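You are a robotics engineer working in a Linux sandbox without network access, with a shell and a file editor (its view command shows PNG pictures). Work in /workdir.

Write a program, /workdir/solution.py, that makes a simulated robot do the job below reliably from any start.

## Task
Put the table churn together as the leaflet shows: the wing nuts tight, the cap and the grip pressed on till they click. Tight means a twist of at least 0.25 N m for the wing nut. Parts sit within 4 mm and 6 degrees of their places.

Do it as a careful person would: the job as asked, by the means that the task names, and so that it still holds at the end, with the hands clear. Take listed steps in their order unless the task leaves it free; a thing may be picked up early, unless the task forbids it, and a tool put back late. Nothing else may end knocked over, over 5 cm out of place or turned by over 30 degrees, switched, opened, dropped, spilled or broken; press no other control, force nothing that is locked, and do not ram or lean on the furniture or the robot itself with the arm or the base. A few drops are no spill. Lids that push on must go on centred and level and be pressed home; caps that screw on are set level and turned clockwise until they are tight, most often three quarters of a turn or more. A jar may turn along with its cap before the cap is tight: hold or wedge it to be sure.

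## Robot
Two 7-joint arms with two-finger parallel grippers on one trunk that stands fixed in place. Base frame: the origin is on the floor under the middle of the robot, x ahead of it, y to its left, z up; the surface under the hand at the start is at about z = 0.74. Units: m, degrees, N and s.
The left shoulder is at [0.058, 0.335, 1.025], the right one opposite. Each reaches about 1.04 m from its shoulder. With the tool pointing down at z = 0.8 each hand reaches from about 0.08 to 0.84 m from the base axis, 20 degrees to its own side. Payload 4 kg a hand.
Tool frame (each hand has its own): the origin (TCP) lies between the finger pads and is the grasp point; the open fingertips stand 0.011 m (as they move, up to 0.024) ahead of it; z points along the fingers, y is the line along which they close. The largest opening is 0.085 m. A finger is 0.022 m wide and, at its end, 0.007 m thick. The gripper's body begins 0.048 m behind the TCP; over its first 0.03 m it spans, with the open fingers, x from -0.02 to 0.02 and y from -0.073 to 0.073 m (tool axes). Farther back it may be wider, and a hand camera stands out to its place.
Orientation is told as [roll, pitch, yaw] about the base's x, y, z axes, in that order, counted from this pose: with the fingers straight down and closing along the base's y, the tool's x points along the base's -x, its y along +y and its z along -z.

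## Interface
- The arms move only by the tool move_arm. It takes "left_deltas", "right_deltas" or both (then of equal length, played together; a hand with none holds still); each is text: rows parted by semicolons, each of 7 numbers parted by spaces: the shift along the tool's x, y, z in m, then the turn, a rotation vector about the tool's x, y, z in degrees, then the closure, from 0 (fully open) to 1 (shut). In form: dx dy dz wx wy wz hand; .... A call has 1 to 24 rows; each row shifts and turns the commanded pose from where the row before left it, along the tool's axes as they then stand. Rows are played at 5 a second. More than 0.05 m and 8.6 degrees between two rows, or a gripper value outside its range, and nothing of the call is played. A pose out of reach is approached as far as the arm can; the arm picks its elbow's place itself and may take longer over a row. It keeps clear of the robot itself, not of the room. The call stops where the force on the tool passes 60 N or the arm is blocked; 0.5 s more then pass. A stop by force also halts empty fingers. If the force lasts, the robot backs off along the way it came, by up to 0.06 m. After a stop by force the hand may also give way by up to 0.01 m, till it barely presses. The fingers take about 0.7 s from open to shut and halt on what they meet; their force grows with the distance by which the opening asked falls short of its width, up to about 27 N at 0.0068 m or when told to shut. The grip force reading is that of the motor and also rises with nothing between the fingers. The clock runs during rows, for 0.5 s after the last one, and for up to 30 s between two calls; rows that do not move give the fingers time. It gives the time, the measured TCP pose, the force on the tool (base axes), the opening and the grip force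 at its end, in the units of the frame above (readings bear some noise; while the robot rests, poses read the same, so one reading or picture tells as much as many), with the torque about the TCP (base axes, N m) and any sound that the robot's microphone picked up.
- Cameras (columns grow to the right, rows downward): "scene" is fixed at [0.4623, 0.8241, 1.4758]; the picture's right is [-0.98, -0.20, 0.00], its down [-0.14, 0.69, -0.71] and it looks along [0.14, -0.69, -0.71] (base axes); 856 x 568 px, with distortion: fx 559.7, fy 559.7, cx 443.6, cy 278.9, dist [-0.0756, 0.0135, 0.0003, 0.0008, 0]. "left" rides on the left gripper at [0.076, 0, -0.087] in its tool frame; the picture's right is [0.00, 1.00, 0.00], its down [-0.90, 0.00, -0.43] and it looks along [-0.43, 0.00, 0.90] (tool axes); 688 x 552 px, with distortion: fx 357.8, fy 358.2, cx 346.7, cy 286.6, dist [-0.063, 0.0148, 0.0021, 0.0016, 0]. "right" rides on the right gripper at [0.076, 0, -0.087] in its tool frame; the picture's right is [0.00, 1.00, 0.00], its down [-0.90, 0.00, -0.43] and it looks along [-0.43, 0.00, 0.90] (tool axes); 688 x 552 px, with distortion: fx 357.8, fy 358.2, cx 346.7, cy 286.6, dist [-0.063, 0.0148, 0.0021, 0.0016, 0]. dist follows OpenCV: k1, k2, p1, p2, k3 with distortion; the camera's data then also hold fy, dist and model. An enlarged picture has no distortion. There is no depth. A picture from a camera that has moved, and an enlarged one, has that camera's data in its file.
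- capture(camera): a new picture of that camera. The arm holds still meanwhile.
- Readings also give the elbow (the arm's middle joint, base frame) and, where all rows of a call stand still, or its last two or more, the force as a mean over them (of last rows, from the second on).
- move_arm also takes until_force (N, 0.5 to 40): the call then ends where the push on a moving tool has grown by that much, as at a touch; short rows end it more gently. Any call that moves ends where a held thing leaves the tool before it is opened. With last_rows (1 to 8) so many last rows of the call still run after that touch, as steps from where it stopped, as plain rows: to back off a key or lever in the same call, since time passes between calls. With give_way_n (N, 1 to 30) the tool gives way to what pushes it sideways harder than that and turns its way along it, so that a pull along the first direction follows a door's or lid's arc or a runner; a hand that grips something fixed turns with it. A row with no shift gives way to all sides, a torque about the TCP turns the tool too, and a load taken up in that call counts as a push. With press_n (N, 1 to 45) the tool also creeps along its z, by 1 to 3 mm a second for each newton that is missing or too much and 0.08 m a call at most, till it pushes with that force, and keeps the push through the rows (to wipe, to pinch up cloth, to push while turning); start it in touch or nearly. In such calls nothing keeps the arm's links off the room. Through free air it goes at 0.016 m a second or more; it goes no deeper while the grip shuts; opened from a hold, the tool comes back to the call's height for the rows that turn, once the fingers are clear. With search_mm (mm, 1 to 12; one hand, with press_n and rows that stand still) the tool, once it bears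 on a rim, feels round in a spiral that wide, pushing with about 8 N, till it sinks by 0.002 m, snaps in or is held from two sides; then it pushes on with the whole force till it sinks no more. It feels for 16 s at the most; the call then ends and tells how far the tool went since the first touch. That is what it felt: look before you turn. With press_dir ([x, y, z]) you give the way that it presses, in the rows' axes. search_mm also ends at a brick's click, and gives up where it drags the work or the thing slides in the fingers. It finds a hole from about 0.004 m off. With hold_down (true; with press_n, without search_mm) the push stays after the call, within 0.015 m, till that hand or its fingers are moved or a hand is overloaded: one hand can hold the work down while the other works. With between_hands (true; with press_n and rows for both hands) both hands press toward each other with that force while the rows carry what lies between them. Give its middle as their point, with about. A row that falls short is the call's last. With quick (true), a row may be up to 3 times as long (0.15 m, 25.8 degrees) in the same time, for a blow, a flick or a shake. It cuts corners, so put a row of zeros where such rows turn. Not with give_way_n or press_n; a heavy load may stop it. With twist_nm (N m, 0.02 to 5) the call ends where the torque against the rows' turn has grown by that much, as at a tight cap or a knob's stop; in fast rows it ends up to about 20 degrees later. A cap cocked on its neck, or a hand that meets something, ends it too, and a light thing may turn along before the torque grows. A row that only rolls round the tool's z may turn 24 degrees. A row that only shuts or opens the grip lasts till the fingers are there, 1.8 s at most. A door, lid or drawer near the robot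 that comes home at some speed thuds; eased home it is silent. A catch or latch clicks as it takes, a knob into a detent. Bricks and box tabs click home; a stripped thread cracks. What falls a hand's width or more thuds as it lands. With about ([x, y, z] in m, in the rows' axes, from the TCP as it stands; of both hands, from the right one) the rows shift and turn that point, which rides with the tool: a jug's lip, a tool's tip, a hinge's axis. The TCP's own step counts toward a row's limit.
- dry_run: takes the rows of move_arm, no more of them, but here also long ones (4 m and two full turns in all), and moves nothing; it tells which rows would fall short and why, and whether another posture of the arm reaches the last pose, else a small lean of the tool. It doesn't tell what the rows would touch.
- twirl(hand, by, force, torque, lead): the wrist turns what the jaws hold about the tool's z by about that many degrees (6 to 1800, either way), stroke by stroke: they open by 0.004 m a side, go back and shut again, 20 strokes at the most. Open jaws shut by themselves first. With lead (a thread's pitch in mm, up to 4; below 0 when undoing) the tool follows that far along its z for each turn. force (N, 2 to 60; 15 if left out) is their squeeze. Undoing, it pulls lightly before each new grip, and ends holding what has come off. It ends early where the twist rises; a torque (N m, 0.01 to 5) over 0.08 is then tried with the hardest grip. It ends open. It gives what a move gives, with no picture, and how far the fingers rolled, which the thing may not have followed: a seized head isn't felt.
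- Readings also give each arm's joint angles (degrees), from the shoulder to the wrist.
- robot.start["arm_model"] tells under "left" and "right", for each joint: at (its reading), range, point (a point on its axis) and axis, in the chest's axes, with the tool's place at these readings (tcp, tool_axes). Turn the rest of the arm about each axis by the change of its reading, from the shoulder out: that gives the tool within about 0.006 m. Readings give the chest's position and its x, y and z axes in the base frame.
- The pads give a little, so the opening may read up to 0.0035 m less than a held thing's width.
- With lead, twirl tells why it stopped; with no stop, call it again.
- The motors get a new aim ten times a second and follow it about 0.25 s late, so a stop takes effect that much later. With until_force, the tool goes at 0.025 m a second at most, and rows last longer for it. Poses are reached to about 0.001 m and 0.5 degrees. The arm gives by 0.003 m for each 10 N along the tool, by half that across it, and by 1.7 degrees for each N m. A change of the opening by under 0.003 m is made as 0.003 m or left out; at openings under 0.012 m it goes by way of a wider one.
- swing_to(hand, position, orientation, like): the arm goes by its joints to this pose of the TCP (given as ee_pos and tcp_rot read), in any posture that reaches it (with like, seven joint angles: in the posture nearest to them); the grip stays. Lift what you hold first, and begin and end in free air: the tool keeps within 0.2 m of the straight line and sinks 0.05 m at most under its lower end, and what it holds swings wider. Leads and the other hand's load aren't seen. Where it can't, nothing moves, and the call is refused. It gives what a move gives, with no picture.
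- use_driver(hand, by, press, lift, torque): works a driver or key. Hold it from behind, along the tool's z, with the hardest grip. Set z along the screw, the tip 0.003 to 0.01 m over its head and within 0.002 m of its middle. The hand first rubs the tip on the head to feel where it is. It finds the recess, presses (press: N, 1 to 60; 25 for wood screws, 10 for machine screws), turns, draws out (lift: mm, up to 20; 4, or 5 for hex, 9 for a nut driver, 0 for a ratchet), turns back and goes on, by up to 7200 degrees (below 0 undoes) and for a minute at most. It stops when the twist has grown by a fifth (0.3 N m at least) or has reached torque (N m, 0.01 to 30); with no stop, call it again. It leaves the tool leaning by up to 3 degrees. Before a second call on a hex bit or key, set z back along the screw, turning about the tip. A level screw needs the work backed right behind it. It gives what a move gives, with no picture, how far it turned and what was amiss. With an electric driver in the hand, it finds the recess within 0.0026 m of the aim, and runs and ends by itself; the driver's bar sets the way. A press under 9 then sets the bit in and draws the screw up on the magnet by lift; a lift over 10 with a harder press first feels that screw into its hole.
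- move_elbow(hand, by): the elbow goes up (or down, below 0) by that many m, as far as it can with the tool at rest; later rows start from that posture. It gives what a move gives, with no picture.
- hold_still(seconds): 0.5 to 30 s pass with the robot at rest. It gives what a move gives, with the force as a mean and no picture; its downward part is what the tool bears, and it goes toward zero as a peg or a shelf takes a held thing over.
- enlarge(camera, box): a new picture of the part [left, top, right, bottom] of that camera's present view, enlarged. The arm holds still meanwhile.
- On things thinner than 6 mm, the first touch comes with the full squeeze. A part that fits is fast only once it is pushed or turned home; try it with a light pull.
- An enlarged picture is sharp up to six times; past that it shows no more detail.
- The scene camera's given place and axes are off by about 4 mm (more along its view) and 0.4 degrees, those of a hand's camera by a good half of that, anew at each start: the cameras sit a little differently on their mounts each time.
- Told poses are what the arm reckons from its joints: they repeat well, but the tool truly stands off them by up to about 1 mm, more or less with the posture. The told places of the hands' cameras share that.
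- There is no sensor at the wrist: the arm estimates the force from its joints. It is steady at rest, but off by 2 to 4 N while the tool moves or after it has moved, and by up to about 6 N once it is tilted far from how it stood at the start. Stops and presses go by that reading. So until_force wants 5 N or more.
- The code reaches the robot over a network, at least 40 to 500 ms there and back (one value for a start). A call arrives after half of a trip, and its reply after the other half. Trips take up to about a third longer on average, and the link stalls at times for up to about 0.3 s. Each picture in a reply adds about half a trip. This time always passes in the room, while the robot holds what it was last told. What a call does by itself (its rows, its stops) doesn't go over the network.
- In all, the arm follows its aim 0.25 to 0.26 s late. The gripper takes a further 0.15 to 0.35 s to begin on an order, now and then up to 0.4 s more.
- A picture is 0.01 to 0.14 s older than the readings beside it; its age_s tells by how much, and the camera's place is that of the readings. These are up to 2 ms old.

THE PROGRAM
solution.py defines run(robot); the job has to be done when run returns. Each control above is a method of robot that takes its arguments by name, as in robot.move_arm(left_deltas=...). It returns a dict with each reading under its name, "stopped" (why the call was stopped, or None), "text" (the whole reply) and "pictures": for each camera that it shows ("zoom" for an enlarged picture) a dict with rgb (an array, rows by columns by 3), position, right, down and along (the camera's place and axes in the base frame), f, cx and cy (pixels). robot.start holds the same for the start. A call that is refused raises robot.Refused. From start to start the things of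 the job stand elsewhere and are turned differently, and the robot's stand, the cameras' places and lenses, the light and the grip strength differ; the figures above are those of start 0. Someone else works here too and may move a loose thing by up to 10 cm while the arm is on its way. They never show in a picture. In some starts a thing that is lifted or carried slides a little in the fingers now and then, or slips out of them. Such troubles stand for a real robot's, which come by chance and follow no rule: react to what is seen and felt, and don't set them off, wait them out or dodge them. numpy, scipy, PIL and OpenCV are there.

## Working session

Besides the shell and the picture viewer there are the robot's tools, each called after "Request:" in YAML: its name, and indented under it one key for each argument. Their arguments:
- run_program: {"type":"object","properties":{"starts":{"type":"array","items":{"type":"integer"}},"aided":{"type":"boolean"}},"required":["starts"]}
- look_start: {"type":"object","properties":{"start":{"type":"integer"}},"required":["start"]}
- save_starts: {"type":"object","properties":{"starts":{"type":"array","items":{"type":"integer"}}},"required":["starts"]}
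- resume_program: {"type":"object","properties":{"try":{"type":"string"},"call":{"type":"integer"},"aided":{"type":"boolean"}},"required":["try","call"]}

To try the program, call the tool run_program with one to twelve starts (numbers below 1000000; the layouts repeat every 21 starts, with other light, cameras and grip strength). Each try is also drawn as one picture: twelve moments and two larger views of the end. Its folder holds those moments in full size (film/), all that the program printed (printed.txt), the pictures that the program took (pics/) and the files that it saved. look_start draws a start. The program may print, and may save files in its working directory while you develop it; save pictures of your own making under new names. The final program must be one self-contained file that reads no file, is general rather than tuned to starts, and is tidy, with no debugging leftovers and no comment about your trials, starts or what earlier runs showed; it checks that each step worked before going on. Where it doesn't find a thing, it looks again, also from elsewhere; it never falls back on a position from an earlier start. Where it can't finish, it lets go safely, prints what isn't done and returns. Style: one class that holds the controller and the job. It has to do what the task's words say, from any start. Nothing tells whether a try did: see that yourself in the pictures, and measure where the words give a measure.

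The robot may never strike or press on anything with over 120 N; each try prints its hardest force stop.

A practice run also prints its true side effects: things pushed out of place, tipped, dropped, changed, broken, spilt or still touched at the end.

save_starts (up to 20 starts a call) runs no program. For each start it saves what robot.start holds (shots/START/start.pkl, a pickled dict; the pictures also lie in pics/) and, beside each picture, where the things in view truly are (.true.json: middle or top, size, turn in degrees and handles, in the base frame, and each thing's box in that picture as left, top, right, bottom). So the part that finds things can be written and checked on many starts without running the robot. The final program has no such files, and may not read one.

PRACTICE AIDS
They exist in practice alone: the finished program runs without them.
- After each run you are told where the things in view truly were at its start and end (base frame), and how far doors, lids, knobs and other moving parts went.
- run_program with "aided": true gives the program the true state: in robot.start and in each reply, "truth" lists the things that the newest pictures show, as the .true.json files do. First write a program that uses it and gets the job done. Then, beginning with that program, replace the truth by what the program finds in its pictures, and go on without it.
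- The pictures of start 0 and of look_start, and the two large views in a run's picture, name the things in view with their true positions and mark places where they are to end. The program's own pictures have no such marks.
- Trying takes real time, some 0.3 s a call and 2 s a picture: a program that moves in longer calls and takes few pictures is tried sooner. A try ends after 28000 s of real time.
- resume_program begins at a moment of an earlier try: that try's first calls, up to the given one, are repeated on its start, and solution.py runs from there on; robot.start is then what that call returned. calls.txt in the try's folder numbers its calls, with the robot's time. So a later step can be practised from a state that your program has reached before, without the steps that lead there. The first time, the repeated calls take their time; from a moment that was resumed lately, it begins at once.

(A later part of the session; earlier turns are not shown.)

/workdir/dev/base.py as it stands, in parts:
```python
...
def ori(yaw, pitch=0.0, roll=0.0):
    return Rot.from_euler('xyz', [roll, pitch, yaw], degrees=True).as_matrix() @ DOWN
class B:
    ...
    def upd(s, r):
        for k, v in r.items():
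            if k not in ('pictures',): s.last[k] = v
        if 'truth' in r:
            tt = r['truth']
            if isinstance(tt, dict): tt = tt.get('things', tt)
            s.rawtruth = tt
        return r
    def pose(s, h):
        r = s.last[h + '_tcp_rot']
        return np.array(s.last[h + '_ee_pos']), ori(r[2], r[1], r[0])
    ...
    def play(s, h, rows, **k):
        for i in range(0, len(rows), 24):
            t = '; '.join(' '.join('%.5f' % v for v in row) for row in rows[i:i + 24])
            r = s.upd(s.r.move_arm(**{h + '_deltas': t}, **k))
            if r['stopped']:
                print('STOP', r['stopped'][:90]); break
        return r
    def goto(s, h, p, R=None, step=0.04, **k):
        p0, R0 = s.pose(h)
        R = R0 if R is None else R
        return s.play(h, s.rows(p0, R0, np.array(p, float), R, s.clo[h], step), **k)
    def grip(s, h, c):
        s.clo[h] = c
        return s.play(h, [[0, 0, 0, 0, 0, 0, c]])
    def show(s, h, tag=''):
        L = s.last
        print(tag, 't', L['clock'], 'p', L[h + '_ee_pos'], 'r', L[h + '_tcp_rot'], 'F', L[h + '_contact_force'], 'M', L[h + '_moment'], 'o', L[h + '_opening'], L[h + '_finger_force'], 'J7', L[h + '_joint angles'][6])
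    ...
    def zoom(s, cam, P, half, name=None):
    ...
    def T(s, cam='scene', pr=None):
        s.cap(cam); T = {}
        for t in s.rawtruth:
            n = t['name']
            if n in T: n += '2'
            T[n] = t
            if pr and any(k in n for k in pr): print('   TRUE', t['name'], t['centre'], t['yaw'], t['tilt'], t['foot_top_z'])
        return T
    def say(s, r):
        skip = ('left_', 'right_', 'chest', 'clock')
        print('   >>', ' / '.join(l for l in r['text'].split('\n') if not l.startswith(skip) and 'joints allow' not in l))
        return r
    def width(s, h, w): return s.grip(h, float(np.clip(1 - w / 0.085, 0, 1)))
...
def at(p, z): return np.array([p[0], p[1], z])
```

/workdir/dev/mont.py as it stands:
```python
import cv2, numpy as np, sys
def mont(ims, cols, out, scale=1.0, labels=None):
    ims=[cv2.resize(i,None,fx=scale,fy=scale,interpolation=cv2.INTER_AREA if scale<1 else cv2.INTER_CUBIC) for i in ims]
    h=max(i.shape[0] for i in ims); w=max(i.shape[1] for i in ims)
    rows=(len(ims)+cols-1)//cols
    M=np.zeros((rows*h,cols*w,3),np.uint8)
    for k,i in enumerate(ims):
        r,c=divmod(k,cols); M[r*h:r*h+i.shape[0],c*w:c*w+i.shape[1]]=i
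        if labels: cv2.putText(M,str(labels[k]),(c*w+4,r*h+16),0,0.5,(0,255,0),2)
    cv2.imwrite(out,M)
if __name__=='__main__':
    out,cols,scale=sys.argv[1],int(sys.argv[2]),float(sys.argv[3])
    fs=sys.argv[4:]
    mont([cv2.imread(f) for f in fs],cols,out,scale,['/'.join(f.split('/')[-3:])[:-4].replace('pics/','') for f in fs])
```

View /workdir/view/a.png

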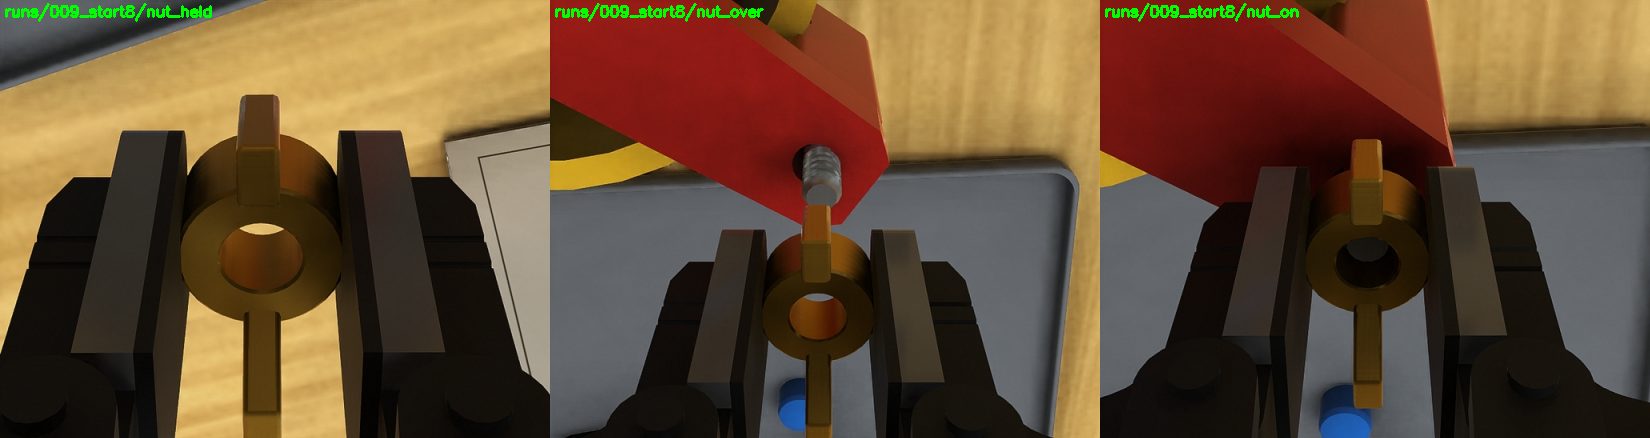

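```bash
cd /workdir; cat > dev/e4.py <<'E'
def run(robot):
    b = B(robot); h = 'right'; b.clo[h] = 1
    b.show(h)
    for i in range(12):
        r = b.say(b.play(h, [[0,0,0,0,0,10, 1]]*18, press_n=5, twist_nm=0.35)); b.show(h)
        b.T(h, pr=['nut', 'tub'])
        if r['stopped']: break
        if i % 1 == 0:
            b.width(h, 0.055)
            b.play(h, [[0,0,0,0,0,-22.5, b.clo[h]]]*8)
            b.grip(h, 1); b.show(h, 'regrip')
    b.say(b.upd(robot.hold_still(seconds=1))); b.show(h)
    b.zoom(h, b.pose(h)[0] - [0, 0, 0.015], 0.04, 'nut_on')
E
cat dev/base.py dev/e4.py > solution.py
```

```text
(no output)
```

Request:
resume_program:
  try: "runs/009_start8"
  call: 91
  aided: true

```text
start 8: the program ran to its end; ended at 246 s after 34 calls; force stops 0; side effects: churn bridge is still touched; churn nut0 is still touched; picture: runs/010_start8/film.png
truly, at the start (base frame, m): churn tub middle [0.602, 0.129, 0.825], turned 116.0 degrees; cream can middle [0.625, 0.467, 0.796], turned -91.0 degrees; dasher middle [0.548, 0.374, 0.826], turned -71.0 degrees; can lid middle [0.48, 0.473, 0.757], turned -91.0 degrees; red bridge middle [0.53, -0.105, 0.751], turned 3.0 degrees; black crank middle [0.455, -0.216, 0.766], turned 16.0 degrees; wing nut middle [0.618, -0.171, 0.754], turned -17.0 degrees; wing nut middle [0.621, -0.237, 0.754], turned 13.0 degrees; shaft cap middle [0.547, -0.182, 0.752], turned 98.0 degrees; wooden grip middle [0.548, -0.237, 0.756], turned -2.0 degrees; crank tray middle [0.533, -0.175, 0.747], turned -87.0 degrees
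truly, at the end (base frame, m): churn tub middle [0.479, 0.077, 0.825], turned 146.0 degrees; cream can middle [0.479, 0.076, 0.806], turned -93.0 degrees; dasher middle [0.48, 0.077, 0.84], turned -35.0 degrees; can lid middle [0.479, 0.077, 0.864], turned -93.0 degrees; red bridge middle [0.481, 0.078, 0.889], turned -34.0 degrees; black crank middle [0.456, -0.215, 0.766], turned 16.0 degrees; wing nut middle [0.556, 0.025, 0.91], turned -154.0 degrees; wing nut middle [0.622, -0.236, 0.754], turned 13.0 degrees; shaft cap middle [0.547, -0.181, 0.752], turned 98.0 degrees; wooden grip middle [0.552, -0.237, 0.757], turned -12.0 degrees; crank tray middle [0.534, -0.174, 0.747], turned -87.0 degrees; leaflet middle [0.857, 0.048, 0.873], turned -95.0 degrees; cream can tray middle [0.554, 0.424, 0.747], turned -91.0 degrees
t 181.6 p [0.5559, 0.0251, 0.9199] r [0.3, -0.3, -89.8] F [0.9, -0.2, 0.4] M [0.03, -0.01, -0.02] o 0.0181 31.7 J7 27.4
   >> 
 t 188.3 p [0.5559, 0.0245, 0.9198] r [0.0, 0.1, 90.2] F [-3.4, -1.9, 3.7] M [-0.05, -0.05, 0.09] o 0.0181 31.7 J7 -135.2
   TRUE churn tub [0.479, 0.077, 0.825] 146.0 0 [0.74, 0.91]
   TRUE wing nut [0.556, 0.025, 0.912] 92.0 0 [0.902, 0.922]
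   TRUE wing nut [0.622, -0.236, 0.754] 13.0 0 [0.744, 0.764]
regrip t 195.0 p [0.5557, 0.0253, 0.9196] r [0.1, 0.0, -89.9] F [-1.3, 0.4, 4.2] M [-0.14, 0.03, -0.09] o 0.0181 31.4 J7 25.3
   >> 
 t 202.9 p [0.556, 0.0244, 0.9197] r [0.0, 0.0, 90.2] F [-2.9, -4.0, 4.2] M [0.07, 0.19, -0.04] o 0.0178 31.8 J7 -138.5
   TRUE churn tub [0.479, 0.077, 0.825] 146.0 0 [0.74, 0.91]
   TRUE wing nut [0.556, 0.025, 0.911] -83.0 0 [0.901, 0.921]
   TRUE wing nut [0.622, -0.236, 0.754] 13.0 0 [0.744, 0.764]
regrip t 209.8 p [0.5559, 0.0258, 0.9197] r [0.1, -0.1, -90.0] F [0.7, -1.2, 4.9] M [0.06, 0.27, -0.14] o 0.0178 32.2 J7 27.1
   >> 
 t 217.7 p [0.556, 0.0239, 0.9201] r [0.0, 0.0, 90.4] F [-2.2, -4.5, 5.6] M [0.18, 0.15, 0.02] o 0.0178 32.3 J7 -135.4
   TRUE churn tub [0.479, 0.077, 0.825] 146.0 0 [0.74, 0.91]
   TRUE wing nut [0.556, 0.025, 0.91] 103.0 0 [0.9, 0.92]
   TRUE wing nut [0.622, -0.236, 0.754] 13.0 0 [0.744, 0.764]
regrip t 225.2 p [0.5558, 0.0259, 0.9198] r [0.0, 0.0, -89.8] F [0.4, -2.4, 4.1] M [0.28, 0.17, -0.04] o 0.017 32.0 J7 25.2
   >> 
 t 232.5 p [0.556, 0.0239, 0.9194] r [0.1, 0.1, 90.1] F [-1.9, -2.9, 3.9] M [0.11, 0.32, 0.12] o 0.017 32.1 J7 -138.9
   TRUE churn tub [0.479, 0.077, 0.825] 146.0 0 [0.74, 0.91]
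   TRUE wing nut [0.556, 0.025, 0.91] -74.0 0 [0.9, 0.92]
   TRUE wing nut [0.622, -0.236, 0.754] 13.0 0 [0.744, 0.764]
regrip t 239.6 p [0.5559, 0.0261, 0.9196] r [0.1, -0.1, -89.7] F [-0.7, 0.5, 3.3] M [0.02, 0.16, -0.19] o 0.017 31.4 J7 26.3
STOP stopped in row 9 (right hand): the torque grew by the amount asked; the commanded pose is 
   >> stopped in row 9 (right hand): the torque grew by the amount asked; the commanded pose is now the measured one
 t 244.1 p [0.557, 0.0253, 0.9196] r [0.0, 0.0, -170.4] F [0.1, -1.5, 0.2] M [0.14, 0.09, -0.07] o 0.017 31.9 J7 -47.8
   TRUE churn tub [0.479, 0.077, 0.825] 146.0 0 [0.74, 0.91]
   TRUE wing nut [0.556, 0.025, 0.91] -154.0 0 [0.9, 0.92]
   TRUE wing nut [0.622, -0.236, 0.754] 13.0 0 [0.744, 0.764]
   >> 
 t 245.7 p [0.557, 0.0253, 0.9196] r [0.0, 0.0, -170.4] F [0.4, -1.5, -0.5] M [0.16, 0.09, -0.09] o 0.017 31.9 J7 -47.8
```

```bash
cd /workdir; head -8 runs/010_start8/printed.txt; python3 dev/mont.py view/a.png 3 0.8 runs/010_start8/nut_on.png
```

```text
 t 157.1 p [0.556, 0.025, 0.9272] r [0.2, -0.1, -89.6] F [-1.0, -1.0, 1.6] M [0.17, -0.18, 0.2] o 0.0181 31.4 J7 47.7
   >> 
 t 162.4 p [0.5562, 0.0255, 0.9267] r [0.2, 0.3, 90.2] F [-1.6, -0.4, 4.1] M [-0.14, -0.04, 0.19] o 0.0181 31.6 J7 -115.1
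   TRUE churn tub [0.48, 0.077, 0.825] 146.0 0 [0.74, 0.91]
   TRUE wing nut [0.556, 0.025, 0.913] 91.0 0 [0.903, 0.923]
   TRUE wing nut [0.622, -0.236, 0.754] 13.0 0 [0.744, 0.764]
regrip t 169.4 p [0.556, 0.0253, 0.9235] r [0.0, -0.2, -89.8] F [0.2, -0.2, -0.5] M [-0.05, 0.05, 0.0] o 0.0181 31.7 J7 29.2
   >> 
```

View /workdir/view/a.png

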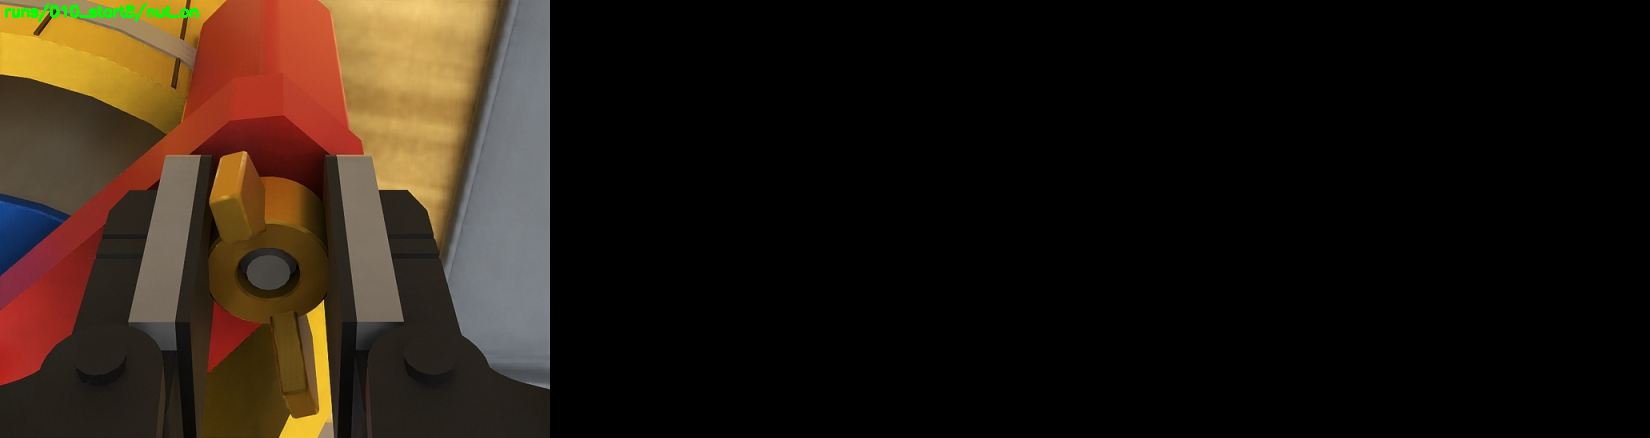

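```bash
cd /workdir; cat > dev/e4.py <<'E'
def run(robot):
    b = B(robot); h = 'right'; b.clo[h] = 1
    b.show(h)
    for i in range(16):
        r = b.play(h, [[0,0,0.00125/18,0,0,10, 1]]*18, twist_nm=0.35); b.show(h)
        b.T(h, pr=['nut'])
        if r['stopped']: break
        b.width(h, 0.055)
        b.play(h, [[0,0,-0.00025 if i == 0 else 0,0,0,-22.5, b.clo[h]]]*8)
        b.grip(h, 1)
    b.say(b.upd(robot.hold_still(seconds=1))); b.show(h)
    b.zoom(h, b.pose(h)[0] - [0, 0, 0.015], 0.04, 'nut_on')
    b.T(h, pr=['nut', 'tub', 'bridge'])
    for k in range(3):
        b.play(h, [[0,0,0,0,0,1, 1]]*6); b.show(h)
        b.T(h, pr=['nut', 'tub'])
E
cat dev/base.py dev/e4.py > solution.py
```

```text
(no output)
```

Request:
resume_program:
  try: "runs/009_start8"
  call: 91
  aided: true

```text
start 8: the program ran to its end; ended at 239 s after 41 calls; force stops 0; side effects: churn bridge is still touched; churn nut0 is still touched; picture: runs/011_start8/film.png
truly, at the start (base frame, m): churn tub middle [0.602, 0.129, 0.825], turned 116.0 degrees; cream can middle [0.625, 0.467, 0.796], turned -91.0 degrees; dasher middle [0.548, 0.374, 0.826], turned -71.0 degrees; can lid middle [0.48, 0.473, 0.757], turned -91.0 degrees; red bridge middle [0.53, -0.105, 0.751], turned 3.0 degrees; black crank middle [0.455, -0.216, 0.766], turned 16.0 degrees; wing nut middle [0.618, -0.171, 0.754], turned -17.0 degrees; wing nut middle [0.621, -0.237, 0.754], turned 13.0 degrees; shaft cap middle [0.547, -0.182, 0.752], turned 98.0 degrees; wooden grip middle [0.548, -0.237, 0.756], turned -2.0 degrees; crank tray middle [0.533, -0.175, 0.747], turned -87.0 degrees
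truly, at the end (base frame, m): churn tub middle [0.479, 0.077, 0.825], turned 146.0 degrees; cream can middle [0.479, 0.076, 0.806], turned -93.0 degrees; dasher middle [0.479, 0.077, 0.84], turned -35.0 degrees; can lid middle [0.479, 0.078, 0.864], turned -93.0 degrees; red bridge middle [0.481, 0.077, 0.889], turned -34.0 degrees; black crank middle [0.456, -0.215, 0.766], turned 16.0 degrees; wing nut middle [0.556, 0.025, 0.909], turned 96.0 degrees; wing nut middle [0.622, -0.236, 0.754], turned 13.0 degrees; shaft cap middle [0.547, -0.181, 0.752], turned 98.0 degrees; wooden grip middle [0.552, -0.237, 0.757], turned -12.0 degrees; crank tray middle [0.534, -0.174, 0.747], turned -87.0 degrees; leaflet middle [0.857, 0.048, 0.873], turned -95.0 degrees; cream can tray middle [0.554, 0.424, 0.747], turned -91.0 degrees
 31.7 J7 -139.8
   TRUE wing nut [0.556, 0.025, 0.912] 90.0 0 [0.902, 0.922]
   TRUE wing nut [0.622, -0.236, 0.754] 13.0 0 [0.744, 0.764]
 t 194.4 p [0.5559, 0.0253, 0.9226] r [0.1, 0.2, 89.9] F [1.6, 0.2, 1.2] M [0.03, 0.22, 0.02] o 0.0181 31.7 J7 -142.4
   TRUE wing nut [0.556, 0.025, 0.911] -90.0 0 [0.901, 0.921]
   TRUE wing nut [0.622, -0.236, 0.754] 13.0 0 [0.744, 0.764]
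 t 204.9 p [0.5559, 0.0249, 0.9208] r [-0.1, 0.3, 90.0] F [-0.7, -0.5, 1.9] M [0.03, -0.05, 0.03] o 0.0181 31.9 J7 -144.0
   TRUE wing nut [0.556, 0.025, 0.91] 90.0 0 [0.9, 0.92]
   TRUE wing nut [0.622, -0.236, 0.754] 13.0 0 [0.744, 0.764]
 t 217.9 p [0.5563, 0.0248, 0.9196] r [0.0, 0.0, 90.2] F [0.9, -0.5, 4.2] M [-0.07, 0.16, 0.07] o 0.0181 31.5 J7 -144.3
   TRUE wing nut [0.556, 0.025, 0.91] -90.0 0 [0.9, 0.92]
   TRUE wing nut [0.622, -0.236, 0.754] 13.0 0 [0.744, 0.764]
STOP stopped in row 17 (right hand): the torque grew by the amount asked; the commanded pose is
 t 231.6 p [0.5561, 0.0244, 0.9197] r [0.1, 0.0, 111.9] F [-0.9, -0.8, -0.1] M [0.14, -0.07, 0.02] o 0.0181 31.7 J7 -124.8
   TRUE wing nut [0.556, 0.025, 0.909] 113.0 0 [0.899, 0.919]
   TRUE wing nut [0.622, -0.236, 0.754] 13.0 0 [0.744, 0.764]
   >> 
 t 233.3 p [0.5561, 0.0244, 0.9197] r [0.1, 0.0, 111.9] F [-0.9, -0.7, -0.5] M [0.13, -0.06, 0.03] o 0.0181 31.8 J7 -124.8
   TRUE churn tub [0.479, 0.077, 0.825] 146.0 0 [0.74, 0.91]
   TRUE red bridge [0.481, 0.077, 0.889] -34.0 0 [0.882, 0.896]
   TRUE wing nut [0.556, 0.025, 0.909] 113.0 0 [0.899, 0.919]
   TRUE wing nut [0.622, -0.236, 0.754] 13.0 0 [0.744, 0.764]
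 t 235.2 p [0.556, 0.0244, 0.9197] r [0.0, 0.0, 106.2] F [-1.1, -0.9, 0.2] M [0.15, -0.04, 0.12] o 0.0181 32.1 J7 -129.9
   TRUE churn tub [0.479, 0.077, 0.825] 146.0 0 [0.74, 0.91]
   TRUE wing nut [0.556, 0.025, 0.909] 108.0 0 [0.899, 0.919]
   TRUE wing nut [0.622, -0.236, 0.754] 13.0 0 [0.744, 0.764]
 t 237.1 p [0.556, 0.0244, 0.9197] r [0.0, 0.0, 100.4] F [-0.7, -2.5, -1.5] M [0.33, -0.05, 0.08] o 0.0181 31.8 J7 -135.1
   TRUE churn tub [0.479, 0.077, 0.825] 146.0 0 [0.74, 0.91]
   TRUE wing nut [0.556, 0.025, 0.909] 102.0 0 [0.899, 0.919]
   TRUE wing nut [0.622, -0.236, 0.754] 13.0 0 [0.744, 0.764]
 t 239.0 p [0.5559, 0.0244, 0.9197] r [0.0, 0.0, 94.3] F [0.2, -1.3, 0.8] M [0.13, 0.12, 0.14] o 0.0181 31.6 J7 -140.7
   TRUE churn tub [0.479, 0.077, 0.825] 146.0 0 [0.74, 0.91]
   TRUE wing nut [0.556, 0.025, 0.909] 96.0 0 [0.899, 0.919]
   TRUE wing nut [0.622, -0.236, 0.754] 13.0 0 [0.744, 0.764]
```

```bash
cd /workdir; grep -v '0.754\]' runs/011_start8/printed.txt | head -24
```

```text
 t 157.1 p [0.5561, 0.0248, 0.927] r [0.2, -0.1, -89.6] F [-1.0, -1.0, 1.6] M [0.17, -0.18, 0.2] o 0.0181 31.4 J7 47.7
 t 161.2 p [0.5561, 0.0255, 0.9265] r [0.0, 0.4, 90.1] F [-0.1, -0.5, 5.1] M [0.18, 0.12, 0.16] o 0.0181 31.7 J7 -115.4
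   TRUE wing nut [0.556, 0.025, 0.913] 90.0 0 [0.903, 0.923]
 t 171.5 p [0.5562, 0.0255, 0.926] r [0.1, 0.4, 90.2] F [0.1, -2.4, 3.0] M [0.24, -0.06, 0.0] o 0.0181 31.7 J7 -136.3
   TRUE wing nut [0.556, 0.025, 0.912] -89.0 0 [0.902, 0.922]
 t 182.9 p [0.5561, 0.0256, 0.9246] r [-0.1, 0.3, 90.0] F [0.5, -1.6, 2.4] M [0.3, 0.06, 0.0] o 0.0181 31.7 J7 -139.8
   TRUE wing nut [0.556, 0.025, 0.912] 90.0 0 [0.902, 0.922]
 t 194.4 p [0.5559, 0.0253, 0.9226] r [0.1, 0.2, 89.9] F [1.6, 0.2, 1.2] M [0.03, 0.22, 0.02] o 0.0181 31.7 J7 -142.4
   TRUE wing nut [0.556, 0.025, 0.911] -90.0 0 [0.901, 0.921]
 t 204.9 p [0.5559, 0.0249, 0.9208] r [-0.1, 0.3, 90.0] F [-0.7, -0.5, 1.9] M [0.03, -0.05, 0.03] o 0.0181 31.9 J7 -144.0
   TRUE wing nut [0.556, 0.025, 0.91] 90.0 0 [0.9, 0.92]
 t 217.9 p [0.5563, 0.0248, 0.9196] r [0.0, 0.0, 90.2] F [0.9, -0.5, 4.2] M [-0.07, 0.16, 0.07] o 0.0181 31.5 J7 -144.3
   TRUE wing nut [0.556, 0.025, 0.91] -90.0 0 [0.9, 0.92]
STOP stopped in row 17 (right hand): the torque grew by the amount asked; the commanded pose is
 t 231.6 p [0.5561, 0.0244, 0.9197] r [0.1, 0.0, 111.9] F [-0.9, -0.8, -0.1] M [0.14, -0.07, 0.02] o 0.0181 31.7 J7 -124.8
   TRUE wing nut [0.556, 0.025, 0.909] 113.0 0 [0.899, 0.919]
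   >> 
 t 233.3 p [0.5561, 0.0244, 0.9197] r [0.1, 0.0, 111.9] F [-0.9, -0.7, -0.5] M [0.13, -0.06, 0.03] o 0.0181 31.8 J7 -124.8
   TRUE churn tub [0.479, 0.077, 0.825] 146.0 0 [0.74, 0.91]
   TRUE red bridge [0.481, 0.077, 0.889] -34.0 0 [0.882, 0.896]
   TRUE wing nut [0.556, 0.025, 0.909] 113.0 0 [0.899, 0.919]
 t 235.2 p [0.556, 0.0244, 0.9197] r [0.0, 0.0, 106.2] F [-1.1, -0.9, 0.2] M [0.15, -0.04, 0.12] o 0.0181 32.1 J7 -129.9
   TRUE churn tub [0.479, 0.077, 0.825] 146.0 0 [0.74, 0.91]
   TRUE wing nut [0.556, 0.025, 0.909] 108.0 0 [0.899, 0.919]
```

```bash
cd /workdir; cat > dev/e5.py <<'E'
def run(robot):
    b = B(robot); h = 'right'
    b.show(h)
    P = np.array([0.52, -0.2, 0.93])
    b.goto(h, P, ori(-90)); b.show(h, 'goto')
    for i in range(2):
        b.upd(robot.hold_still(seconds=0.5)); b.show(h, 'still')
    b.play(h, [[0]*7]); b.show(h, 'zero')
    for i in range(3):
        b.grip(h, 0.8); b.show(h, 'close')
        b.play(h, [[0,0,0,0,0,10, 0.8]]*18); b.show(h, 'turn')
        b.width(h, 0.055); b.show(h, 'open')
        b.play(h, [[0,0,0,0,0,-22.5, b.clo[h]]]*8); b.show(h, 'back')
    for i in range(5):
        b.play(h, [[0.0003,0,0,0,0,0, b.clo[h]]]); b.show(h, 'x.3')
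    for i in range(4):
        b.play(h, [[0,0,0.0005,0,0,0, b.clo[h]]]); b.show(h, 'z.5')
    for i in range(6):
        b.play(h, [[0,0,0,0,0,10, b.clo[h]]]*2); b.show(h, 'r20')
    for t in (0.1, 0.15, 0.2, 0.25):
        b.play(h, [[0,0,0,0,0,-20, b.clo[h]]]*6)
        b.play(h, [[0,0,0,0,0,10, b.clo[h]]]*12, twist_nm=t); b.show(h, 'tw%.2f' % t)
E
cat dev/base.py dev/e5.py > solution.py
```

```text
(no output)
```

Request:
run_program:
  starts: [8,0,1]

```text
start 8: the program ran to its end; ended at 69 s after 39 calls; force stops 0; side effects: none; picture: runs/012_start8/film.png
truly, at the start (base frame, m): churn tub middle [0.602, 0.129, 0.825], turned 116.0 degrees; cream can middle [0.625, 0.467, 0.796], turned -91.0 degrees; dasher middle [0.548, 0.374, 0.826], turned -71.0 degrees; can lid middle [0.48, 0.473, 0.757], turned -91.0 degrees; red bridge middle [0.53, -0.105, 0.751], turned 3.0 degrees; black crank middle [0.455, -0.216, 0.766], turned 16.0 degrees; wing nut middle [0.618, -0.171, 0.754], turned -17.0 degrees; wing nut middle [0.621, -0.237, 0.754], turned 13.0 degrees; shaft cap middle [0.547, -0.182, 0.752], turned 98.0 degrees; wooden grip middle [0.548, -0.237, 0.756], turned -2.0 degrees; crank tray middle [0.533, -0.175, 0.747], turned -87.0 degrees
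truly, at the end (base frame, m): churn tub middle [0.602, 0.129, 0.825], turned 116.0 degrees; cream can middle [0.625, 0.467, 0.796], turned -91.0 degrees; dasher middle [0.548, 0.374, 0.826], turned -71.0 degrees; can lid middle [0.48, 0.473, 0.757], turned -91.0 degrees; red bridge middle [0.53, -0.105, 0.751], turned 3.0 degrees; black crank middle [0.455, -0.216, 0.766], turned 16.0 degrees; wing nut middle [0.618, -0.171, 0.754], turned -17.0 degrees; wing nut middle [0.621, -0.237, 0.754], turned 13.0 degrees; shaft cap middle [0.547, -0.182, 0.752], turned 98.0 degrees; wooden grip middle [0.548, -0.237, 0.756], turned -2.0 degrees; crank tray middle [0.533, -0.175, 0.747], turned -87.0 degrees; leaflet middle [0.857, 0.048, 0.873], turned -95.0 degrees
208, -0.2, 0.9304] r [0.1, 0.2, -90.1] F [-0.6, -0.8, -1.6] M [0.14, -0.14, 0.0] o 0.0555 0.1 J7 24.9
x.3 t 37.8 p [0.5208, -0.2, 0.9304] r [0.1, 0.2, -90.1] F [-0.7, -0.9, -1.6] M [0.14, -0.14, 0.0] o 0.0555 0.0 J7 24.9
x.3 t 38.6 p [0.5199, -0.1987, 0.9303] r [0.1, 0.2, -90.1] F [1.4, -1.0, -0.2] M [0.2, 0.08, 0.06] o 0.0555 0.1 J7 24.7
x.3 t 39.3 p [0.5199, -0.1988, 0.9304] r [0.1, 0.2, -90.1] F [1.4, -1.2, -0.1] M [0.24, 0.09, 0.06] o 0.0555 0.2 J7 24.7
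x.3 t 40.1 p [0.5199, -0.1988, 0.9304] r [0.1, 0.2, -90.1] F [1.4, -1.2, -0.1] M [0.23, 0.09, 0.06] o 0.0555 0.0 J7 24.7
z.5 t 40.9 p [0.5201, -0.1988, 0.9295] r [0.1, 0.2, -90.1] F [0.3, 0.0, -0.2] M [0.03, -0.05, 0.09] o 0.0555 0.1 J7 24.7
z.5 t 41.6 p [0.52, -0.1988, 0.9294] r [0.1, 0.2, -90.1] F [0.2, 0.1, -0.1] M [0.03, -0.07, 0.09] o 0.0555 0.1 J7 24.7
z.5 t 42.4 p [0.52, -0.1986, 0.9289] r [0.1, 0.2, -90.1] F [-2.2, 0.3, -0.1] M [-0.01, -0.34, 0.11] o 0.0555 0.1 J7 24.5
z.5 t 43.1 p [0.52, -0.1989, 0.9287] r [0.1, 0.2, -90.1] F [-1.2, 0.0, -0.5] M [0.01, -0.2, 0.12] o 0.0555 0.0 J7 24.5
r20 t 44.1 p [0.5199, -0.1985, 0.9284] r [0.0, 0.0, -110.1] F [-0.4, -1.1, 0.7] M [0.17, -0.06, -0.01] o 0.0555 0.1 J7 5.9
r20 t 45.0 p [0.5202, -0.1987, 0.9281] r [0.1, -0.1, -130.1] F [1.0, 0.1, -0.5] M [-0.08, 0.15, 0.07] o 0.0555 0.1 J7 -12.2
r20 t 46.0 p [0.5201, -0.1982, 0.9283] r [0.0, -0.1, -150.0] F [0.3, -1.6, -0.2] M [0.23, 0.05, 0.09] o 0.0555 0.2 J7 -30.0
r20 t 47.0 p [0.5202, -0.1984, 0.9283] r [0.0, -0.1, -170.0] F [0.1, -1.8, -1.5] M [0.27, 0.06, 0.0] o 0.0555 0.1 J7 -47.7
r20 t 47.9 p [0.5203, -0.1979, 0.9291] r [0.0, -0.1, 170.0] F [-0.3, -0.4, -2.1] M [-0.01, -0.03, -0.05] o 0.0555 0.2 J7 -65.2
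r20 t 48.9 p [0.52, -0.1985, 0.9284] r [0.1, -0.1, 149.9] F [1.3, -0.9, 0.4] M [0.09, 0.13, 0.02] o 0.0555 0.1 J7 -82.6
STOP stopped in row 3 (right hand): the torque grew by the amount asked; the commanded pose is 
tw0.10 t 52.6 p [0.5199, -0.1976, 0.9281] r [0.0, 0.0, -102.0] F [-0.2, 1.0, -0.2] M [-0.19, -0.13, 0.01] o 0.0555 0.1 J7 12.7
STOP stopped in row 8 (right hand): the torque grew by the amount asked; the commanded pose is 
tw0.15 t 57.6 p [0.5199, -0.1986, 0.9283] r [0.1, 0.0, -54.5] F [0.1, -2.6, -0.7] M [0.44, 0.05, -0.01] o 0.0555 0.1 J7 60.1
tw0.20 t 63.1 p [0.5206, -0.1988, 0.9278] r [0.0, -0.2, -54.8] F [-1.5, -1.3, 0.4] M [0.2, -0.18, 0.04] o 0.0555 0.0 J7 61.1
tw0.25 t 69.1 p [0.5202, -0.1991, 0.9278] r [-0.1, 0.0, -55.0] F [-0.9, -1.0, 0.9] M [0.11, -0.04, -0.05] o 0.0555 0.0 J7 60.1

start 0: the program ran to its end; ended at 74 s after 39 calls; force stops 0; side effects: none; picture: runs/012_start0/film.png
truly, at the start (base frame, m): churn tub middle [0.628, 0.126, 0.825], turned 102.0 degrees; cream can middle [0.701, 0.454, 0.796], turned -94.0 degrees; dasher middle [0.62, 0.364, 0.826], turned -74.0 degrees; can lid middle [0.557, 0.467, 0.757], turned -94.0 degrees; red bridge middle [0.604, -0.098, 0.751], turned 13.0 degrees; black crank middle [0.521, -0.215, 0.766], turned 134.0 degrees; wing nut middle [0.703, -0.147, 0.754], turned -7.0 degrees; wing nut middle [0.718, -0.211, 0.754], turned 23.0 degrees; shaft cap middle [0.619, -0.188, 0.752], turned -96.0 degrees; wooden grip middle [0.636, -0.231, 0.767], turned -77.0 degrees; crank tray middle [0.62, -0.167, 0.747], turned -77.0 degrees
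truly, at the end (base frame, m): churn tub middle [0.628, 0.126, 0.825], turned 102.0 degrees; cream can middle [0.701, 0.454, 0.796], turned -94.0 degrees; dasher middle [0.62, 0.364, 0.826], turned -74.0 degrees; can lid middle [0.557, 0.467, 0.757], turned -94.0 degrees; red bridge middle [0.604, -0.098, 0.751], turned 13.0 degrees; black crank middle [0.521, -0.215, 0.766], turned 134.0 degrees; wing nut middle [0.703, -0.147, 0.754], turned -7.0 degrees; wing nut middle [0.718, -0.211, 0.754], turned 23.0 degrees; shaft cap middle [0.619, -0.188, 0.752], turned -96.0 degrees; wooden grip middle [0.636, -0.231, 0.767], turned -77.0 degrees; crank tray middle [0.62, -0.167, 0.747], turned -77.0 degrees
0] M [-0.23, -0.02, -0.06] o 0.0552 0.1 J7 -133.6
back t 37.4 p [0.5202, -0.1998, 0.93] r [0.0, 0.3, -89.6] F [0.2, 0.5, 0.2] M [-0.03, -0.02, 0.0] o 0.0552 0.1 J7 24.2
x.3 t 38.2 p [0.5204, -0.2, 0.93] r [0.1, 0.2, -89.8] F [0.5, 0.3, 0.4] M [-0.02, 0.03, 0.04] o 0.0552 0.1 J7 24.0
x.3 t 39.0 p [0.52, -0.1989, 0.9301] r [0.0, 0.2, -89.8] F [0.3, -0.1, 0.0] M [0.05, -0.02, 0.02] o 0.0552 0.0 J7 23.9
x.3 t 39.8 p [0.5201, -0.199, 0.9302] r [0.1, 0.2, -89.8] F [0.3, -0.1, 0.0] M [0.04, -0.03, 0.02] o 0.0552 0.1 J7 23.9
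x.3 t 40.5 p [0.5201, -0.199, 0.9302] r [0.0, 0.2, -89.8] F [0.3, 0.0, 0.1] M [0.03, -0.03, 0.02] o 0.0552 0.0 J7 23.9
x.3 t 41.3 p [0.5201, -0.199, 0.9302] r [0.0, 0.2, -89.8] F [0.4, 0.0, 0.0] M [0.04, -0.01, 0.01] o 0.0552 0.0 J7 23.9
z.5 t 42.2 p [0.5197, -0.1977, 0.9291] r [0.1, 0.2, -89.8] F [-0.3, -1.1, -1.1] M [0.1, -0.13, 0.04] o 0.0552 0.1 J7 23.8
z.5 t 42.9 p [0.5197, -0.1978, 0.9291] r [0.0, 0.2, -89.8] F [-0.2, -1.1, -1.1] M [0.1, -0.12, 0.04] o 0.0552 0.1 J7 23.8
z.5 t 43.7 p [0.5198, -0.198, 0.928] r [0.1, 0.2, -89.8] F [-0.6, -1.1, -1.2] M [0.12, -0.12, 0.04] o 0.0552 0.0 J7 23.7
z.5 t 44.5 p [0.5198, -0.198, 0.928] r [0.0, 0.2, -89.8] F [-0.6, -1.2, -1.3] M [0.13, -0.13, 0.04] o 0.0552 0.0 J7 23.7
r20 t 45.5 p [0.5202, -0.1984, 0.9275] r [0.0, 0.0, -110.1] F [-2.8, -0.5, -1.5] M [-0.06, -0.46, -0.06] o 0.0552 0.0 J7 5.0
r20 t 46.5 p [0.5204, -0.198, 0.9282] r [0.0, -0.1, -130.1] F [-0.7, 0.0, -0.7] M [-0.07, 0.05, -0.15] o 0.0552 0.0 J7 -13.2
r20 t 47.4 p [0.5202, -0.1987, 0.9278] r [0.0, -0.1, -150.3] F [-0.3, 0.4, 0.7] M [-0.2, -0.01, 0.07] o 0.0552 0.2 J7 -31.3
r20 t 48.4 p [0.5201, -0.198, 0.9275] r [0.0, -0.1, -169.9] F [0.6, -0.8, -0.9] M [0.16, 0.1, -0.15] o 0.0552 0.1 J7 -48.8
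r20 t 49.4 p [0.5198, -0.198, 0.9278] r [0.0, -0.1, 170.1] F [-1.0, -0.3, -0.1] M [-0.09, -0.19, 0.02] o 0.0552 0.0 J7 -66.4
r20 t 50.3 p [0.5199, -0.1982, 0.928] r [0.1, -0.1, 149.8] F [-0.5, -0.7, -1.3] M [0.04, -0.05, -0.04] o 0.0552 0.0 J7 -84.0
tw0.10 t 56.2 p [0.5202, -0.1983, 0.9276] r [0.0, -0.1, 149.8] F [0.7, 0.5, -0.3] M [-0.17, 0.06, -0.06] o 0.0552 0.1 J7 -85.3
tw0.15 t 61.8 p [0.5202, -0.1979, 0.9281] r [0.0, -0.2, 150.0] F [0.0, -0.2, -0.1] M [-0.07, -0.05, -0.02] o 0.0552 0.0 J7 -85.9
tw0.20 t 67.5 p [0.5207, -0.198, 0.9282] r [0.0, -0.2, 150.1] F [0.6, -0.3, 0.5] M [0.05, -0.02, 0.13] o 0.0552 0.0 J7 -87.2
tw0.25 t 73.5 p [0.5207, -0.1983, 0.9282] r [0.0, -0.2, 150.2] F [1.9, 0.3, -0.2] M [-0.16, 0.2, -0.1] o 0.0552 0.0 J7 -88.0

start 1: the program ran to its end; ended at 70 s after 39 calls; force stops 0; side effects: none; picture: runs/012_start1/film.png
truly, at the start (base frame, m): churn tub middle [0.564, 0.096, 0.825], turned -174.0 degrees; cream can middle [0.615, 0.417, 0.796], turned -87.0 degrees; dasher middle [0.545, 0.318, 0.826], turned -67.0 degrees; can lid middle [0.47, 0.412, 0.757], turned -87.0 degrees; red bridge middle [0.536, -0.15, 0.751], turned 5.0 degrees; black crank middle [0.463, -0.292, 0.766], turned 31.0 degrees; wing nut middle [0.626, -0.213, 0.754], turned -15.0 degrees; wing nut middle [0.632, -0.278, 0.754], turned 15.0 degrees; shaft cap middle [0.499, -0.215, 0.752], turned -162.0 degrees; wooden grip middle [0.547, -0.286, 0.767], turned -85.0 degrees; cream can tray middle [0.547, 0.368, 0.747], turned -87.0 degrees; crank tray middle [0.542, -0.22, 0.747], turned -85.0 degrees
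truly, at the end (base frame, m): churn tub middle [0.564, 0.096, 0.825], turned -174.0 degrees; cream can middle [0.615, 0.417, 0.796], turned -87.0 degrees; dasher middle [0.545, 0.318, 0.826], turned -67.0 degrees; can lid middle [0.47, 0.412, 0.757], turned -87.0 degrees; red bridge middle [0.536, -0.15, 0.751], turned 5.0 degrees; black crank middle [0.463, -0.292, 0.766], turned 31.0 degrees; wing nut middle [0.626, -0.213, 0.754], turned -15.0 degrees; wing nut middle [0.632, -0.278, 0.754], turned 15.0 degrees; shaft cap middle [0.499, -0.215, 0.752], turned -162.0 degrees; wooden grip middle [0.547, -0.286, 0.767], turned -85.0 degrees; crank tray middle [0.542, -0.22, 0.747], turned -85.0 degrees; cream can tray middle [0.547, 0.368, 0.747], turned -87.0 degrees; leaflet middle [0.882, -0.041, 0.873], turned -79.0 degrees
06] r [0.0, 0.3, -90.0] F [-0.2, -1.3, 0.3] M [0.13, -0.23, -0.01] o 0.0557 0.0 J7 23.5
x.3 t 38.0 p [0.5203, -0.1992, 0.9307] r [0.1, 0.3, -90.0] F [-0.2, -1.3, 0.4] M [0.14, -0.23, 0.0] o 0.0557 0.0 J7 23.4
x.3 t 38.8 p [0.5203, -0.1989, 0.9306] r [0.1, 0.3, -90.0] F [-0.4, -1.4, 0.2] M [0.15, -0.27, -0.01] o 0.0557 0.0 J7 23.4
x.3 t 39.5 p [0.5205, -0.1981, 0.9307] r [0.1, 0.3, -90.0] F [-0.5, -1.5, 0.4] M [0.14, -0.28, 0.01] o 0.0557 0.0 J7 23.4
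x.3 t 40.3 p [0.5196, -0.1978, 0.9306] r [0.1, 0.3, -90.0] F [-0.4, -1.8, -0.1] M [0.21, -0.27, 0.03] o 0.0557 0.1 J7 23.3
z.5 t 41.0 p [0.5198, -0.1981, 0.9296] r [0.1, 0.3, -90.0] F [0.2, -2.2, -0.4] M [0.3, -0.21, 0.05] o 0.0557 0.2 J7 23.2
z.5 t 41.8 p [0.5198, -0.1981, 0.9296] r [0.1, 0.3, -90.0] F [0.2, -2.3, -0.3] M [0.28, -0.21, 0.06] o 0.0557 0.0 J7 23.3
z.5 t 42.5 p [0.5195, -0.1981, 0.9286] r [0.1, 0.3, -90.0] F [0.0, -2.5, -0.9] M [0.29, -0.21, 0.05] o 0.0557 0.1 J7 23.2
z.5 t 43.3 p [0.5195, -0.1981, 0.9286] r [0.1, 0.3, -90.0] F [-0.1, -2.5, -0.9] M [0.32, -0.23, 0.05] o 0.0557 0.0 J7 23.2
r20 t 44.2 p [0.5203, -0.198, 0.9282] r [0.0, 0.1, -110.4] F [-0.1, -1.0, 0.4] M [0.14, 0.02, 0.19] o 0.0557 0.2 J7 4.4
r20 t 45.2 p [0.5205, -0.1983, 0.9287] r [0.0, 0.0, -130.3] F [0.5, -1.0, 1.1] M [0.3, 0.02, -0.07] o 0.0557 0.0 J7 -13.9
r20 t 46.1 p [0.5198, -0.1977, 0.9282] r [0.0, -0.1, -150.3] F [-1.1, 0.0, -0.5] M [0.04, -0.08, -0.09] o 0.0557 0.0 J7 -32.0
r20 t 47.2 p [0.5198, -0.1981, 0.9281] r [-0.1, 0.1, -170.2] F [-0.3, -1.7, -0.6] M [0.29, -0.06, -0.22] o 0.0557 0.0 J7 -49.8
r20 t 48.1 p [0.5203, -0.1982, 0.9285] r [-0.1, 0.1, 169.8] F [-0.3, -2.1, -1.1] M [0.34, 0.01, 0.0] o 0.0557 0.1 J7 -67.3
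r20 t 49.1 p [0.5199, -0.198, 0.9279] r [-0.1, 0.0, 149.9] F [0.0, -2.1, -0.1] M [0.39, -0.14, -0.08] o 0.0557 0.1 J7 -84.8
STOP stopped in row 6 (right hand): the torque grew by the amount asked; the commanded pose is 
tw0.10 t 53.7 p [0.5198, -0.1979, 0.928] r [0.0, 0.1, -134.8] F [-2.1, -1.0, 0.0] M [0.21, -0.42, -0.11] o 0.0557 0.1 J7 -18.8
STOP stopped in row 3 (right hand): the torque grew by the amount asked; the commanded pose is 
tw0.15 t 57.4 p [0.5205, -0.1974, 0.9273] r [-0.1, -0.1, -27.7] F [-0.9, -1.6, 0.5] M [0.26, -0.23, 0.04] o 0.0557 0.1 J7 82.2
tw0.20 t 63.3 p [0.5176, -0.1966, 0.927] r [0.0, -0.2, -48.2] F [-0.8, -1.7, 0.2] M [0.42, -0.1, -0.04] o 0.0557 0.2 J7 65.6
tw0.25 t 69.6 p [0.518, -0.1968, 0.9268] r [0.4, -0.5, -48.2] F [1.2, -1.9, 0.5] M [0.32, 0.02, 0.1] o 0.0557 0.1 J7 65.6
```

```bash
cd /workdir; cat runs/012_start8/printed.txt | head -16
```

```text
 t 0.0 p [0.4432, -0.1216, 1.1237] r [0.0, 0.0, 0.0] F [0.0, 0.0, 0.0] M [0.0, 0.0, 0.0] o 0.0851 0.1 J7 141.9
goto t 3.0 p [0.52, -0.2, 0.9297] r [0.1, -0.1, -90.0] F [-0.6, -1.3, 0.4] M [0.18, -0.03, 0.06] o 0.0851 0.0 J7 68.8
still t 4.0 p [0.5203, -0.2004, 0.9306] r [0.1, -0.1, -89.8] F [0.8, -0.6, 0.9] M [0.09, 0.16, 0.06] o 0.0851 0.0 J7 69.0
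still t 5.1 p [0.5203, -0.2004, 0.9305] r [0.1, -0.1, -89.8] F [0.7, -0.6, 1.0] M [0.08, 0.15, 0.06] o 0.0851 0.0 J7 69.0
zero t 5.8 p [0.5203, -0.2004, 0.9306] r [0.1, -0.1, -89.8] F [0.8, -0.8, 0.9] M [0.11, 0.16, 0.06] o 0.0851 0.0 J7 69.0
close t 7.4 p [0.5203, -0.2004, 0.9306] r [0.1, -0.1, -89.8] F [0.7, -0.7, 0.9] M [0.09, 0.16, 0.06] o 0.0166 0.1 J7 69.0
turn t 11.6 p [0.5207, -0.2007, 0.9304] r [0.0, 0.2, 89.8] F [-1.3, 0.8, -0.6] M [-0.13, -0.13, 0.02] o 0.0166 0.0 J7 -89.3
open t 12.9 p [0.5205, -0.2006, 0.9304] r [0.0, 0.2, 89.9] F [-1.7, -0.7, -0.2] M [0.09, -0.19, 0.03] o 0.0555 0.1 J7 -89.2
back t 15.9 p [0.5207, -0.2001, 0.9314] r [0.3, 0.2, -89.9] F [-0.7, -0.6, -0.5] M [0.04, -0.08, -0.03] o 0.0555 0.1 J7 32.9
close t 17.3 p [0.5206, -0.1997, 0.9301] r [0.3, 0.1, -90.0] F [-1.5, -1.1, -0.8] M [0.17, -0.21, -0.05] o 0.0166 0.0 J7 32.7
turn t 21.4 p [0.5205, -0.1996, 0.93] r [-0.1, -0.2, 90.0] F [-0.1, -0.1, 0.6] M [0.1, 0.01, 0.04] o 0.0166 0.0 J7 -120.8
open t 22.8 p [0.5203, -0.1997, 0.9301] r [-0.1, -0.1, 90.1] F [0.7, 0.0, 1.2] M [0.09, 0.12, 0.04] o 0.0555 0.0 J7 -120.8
back t 26.0 p [0.5208, -0.1999, 0.9306] r [0.0, 0.1, -89.8] F [0.9, 0.8, 0.4] M [0.02, 0.19, 0.06] o 0.0555 0.1 J7 25.6
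close t 27.4 p [0.5208, -0.1998, 0.9306] r [0.0, 0.1, -89.8] F [0.4, 1.1, -0.2] M [-0.03, 0.13, 0.05] o 0.0166 0.1 J7 25.6
turn t 31.6 p [0.5202, -0.1995, 0.9301] r [-0.1, 0.1, 89.8] F [0.2, 0.0, 0.3] M [-0.03, 0.0, -0.1] o 0.0166 0.1 J7 -132.5
open t 32.9 p [0.5202, -0.1995, 0.9302] r [-0.1, 0.1, 89.8] F [0.2, 0.0, 0.2] M [-0.03, 0.01, -0.1] o 0.0555 0.0 J7 -132.5
```

```bash
cd /workdir
cat > dev/e4.py <<'E'
def run(robot):
    b = B(robot); h = 'right'; b.clo[h] = 1
    P = b.pose(h)[0]
    for i in range(16):
        r = b.play(h, [[0,0,0.000625/18,0,0,10, 1]]*18, twist_nm=0.35); b.show(h)
        if i > 7: b.T(h, pr=['nut'])
        if r['stopped']: break
        b.width(h, 0.055)
        if i < 3: b.show(h, '  open')
        p, R = b.pose(h)
        d = R.T @ (at(P, max(0.922, 0.9285 - 0.000625 * (i + 1))) - p)
        b.play(h, [list(d) + [0, 0, 0, b.clo[h]]] + [[0,0,0,0,0,-22.5, b.clo[h]]]*8)
        if i < 3: b.show(h, '  back')
        b.grip(h, 1)
        if i < 3: b.show(h, '  shut')
    b.say(b.upd(robot.hold_still(seconds=1))); b.show(h)
    b.zoom(h, b.pose(h)[0] - [0, 0, 0.015], 0.04, 'nut_on')
    b.T(h, pr=['nut', 'tub', 'bridge'])
    for k in range(8):
        b.say(b.play(h, [[0,0,0,0,0,1, 1]]*6)); b.show(h)
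        b.T(h, pr=['nut', 'tub'])
E
cat dev/base.py dev/e4.py > solution.py
```

```text
(no output)
```

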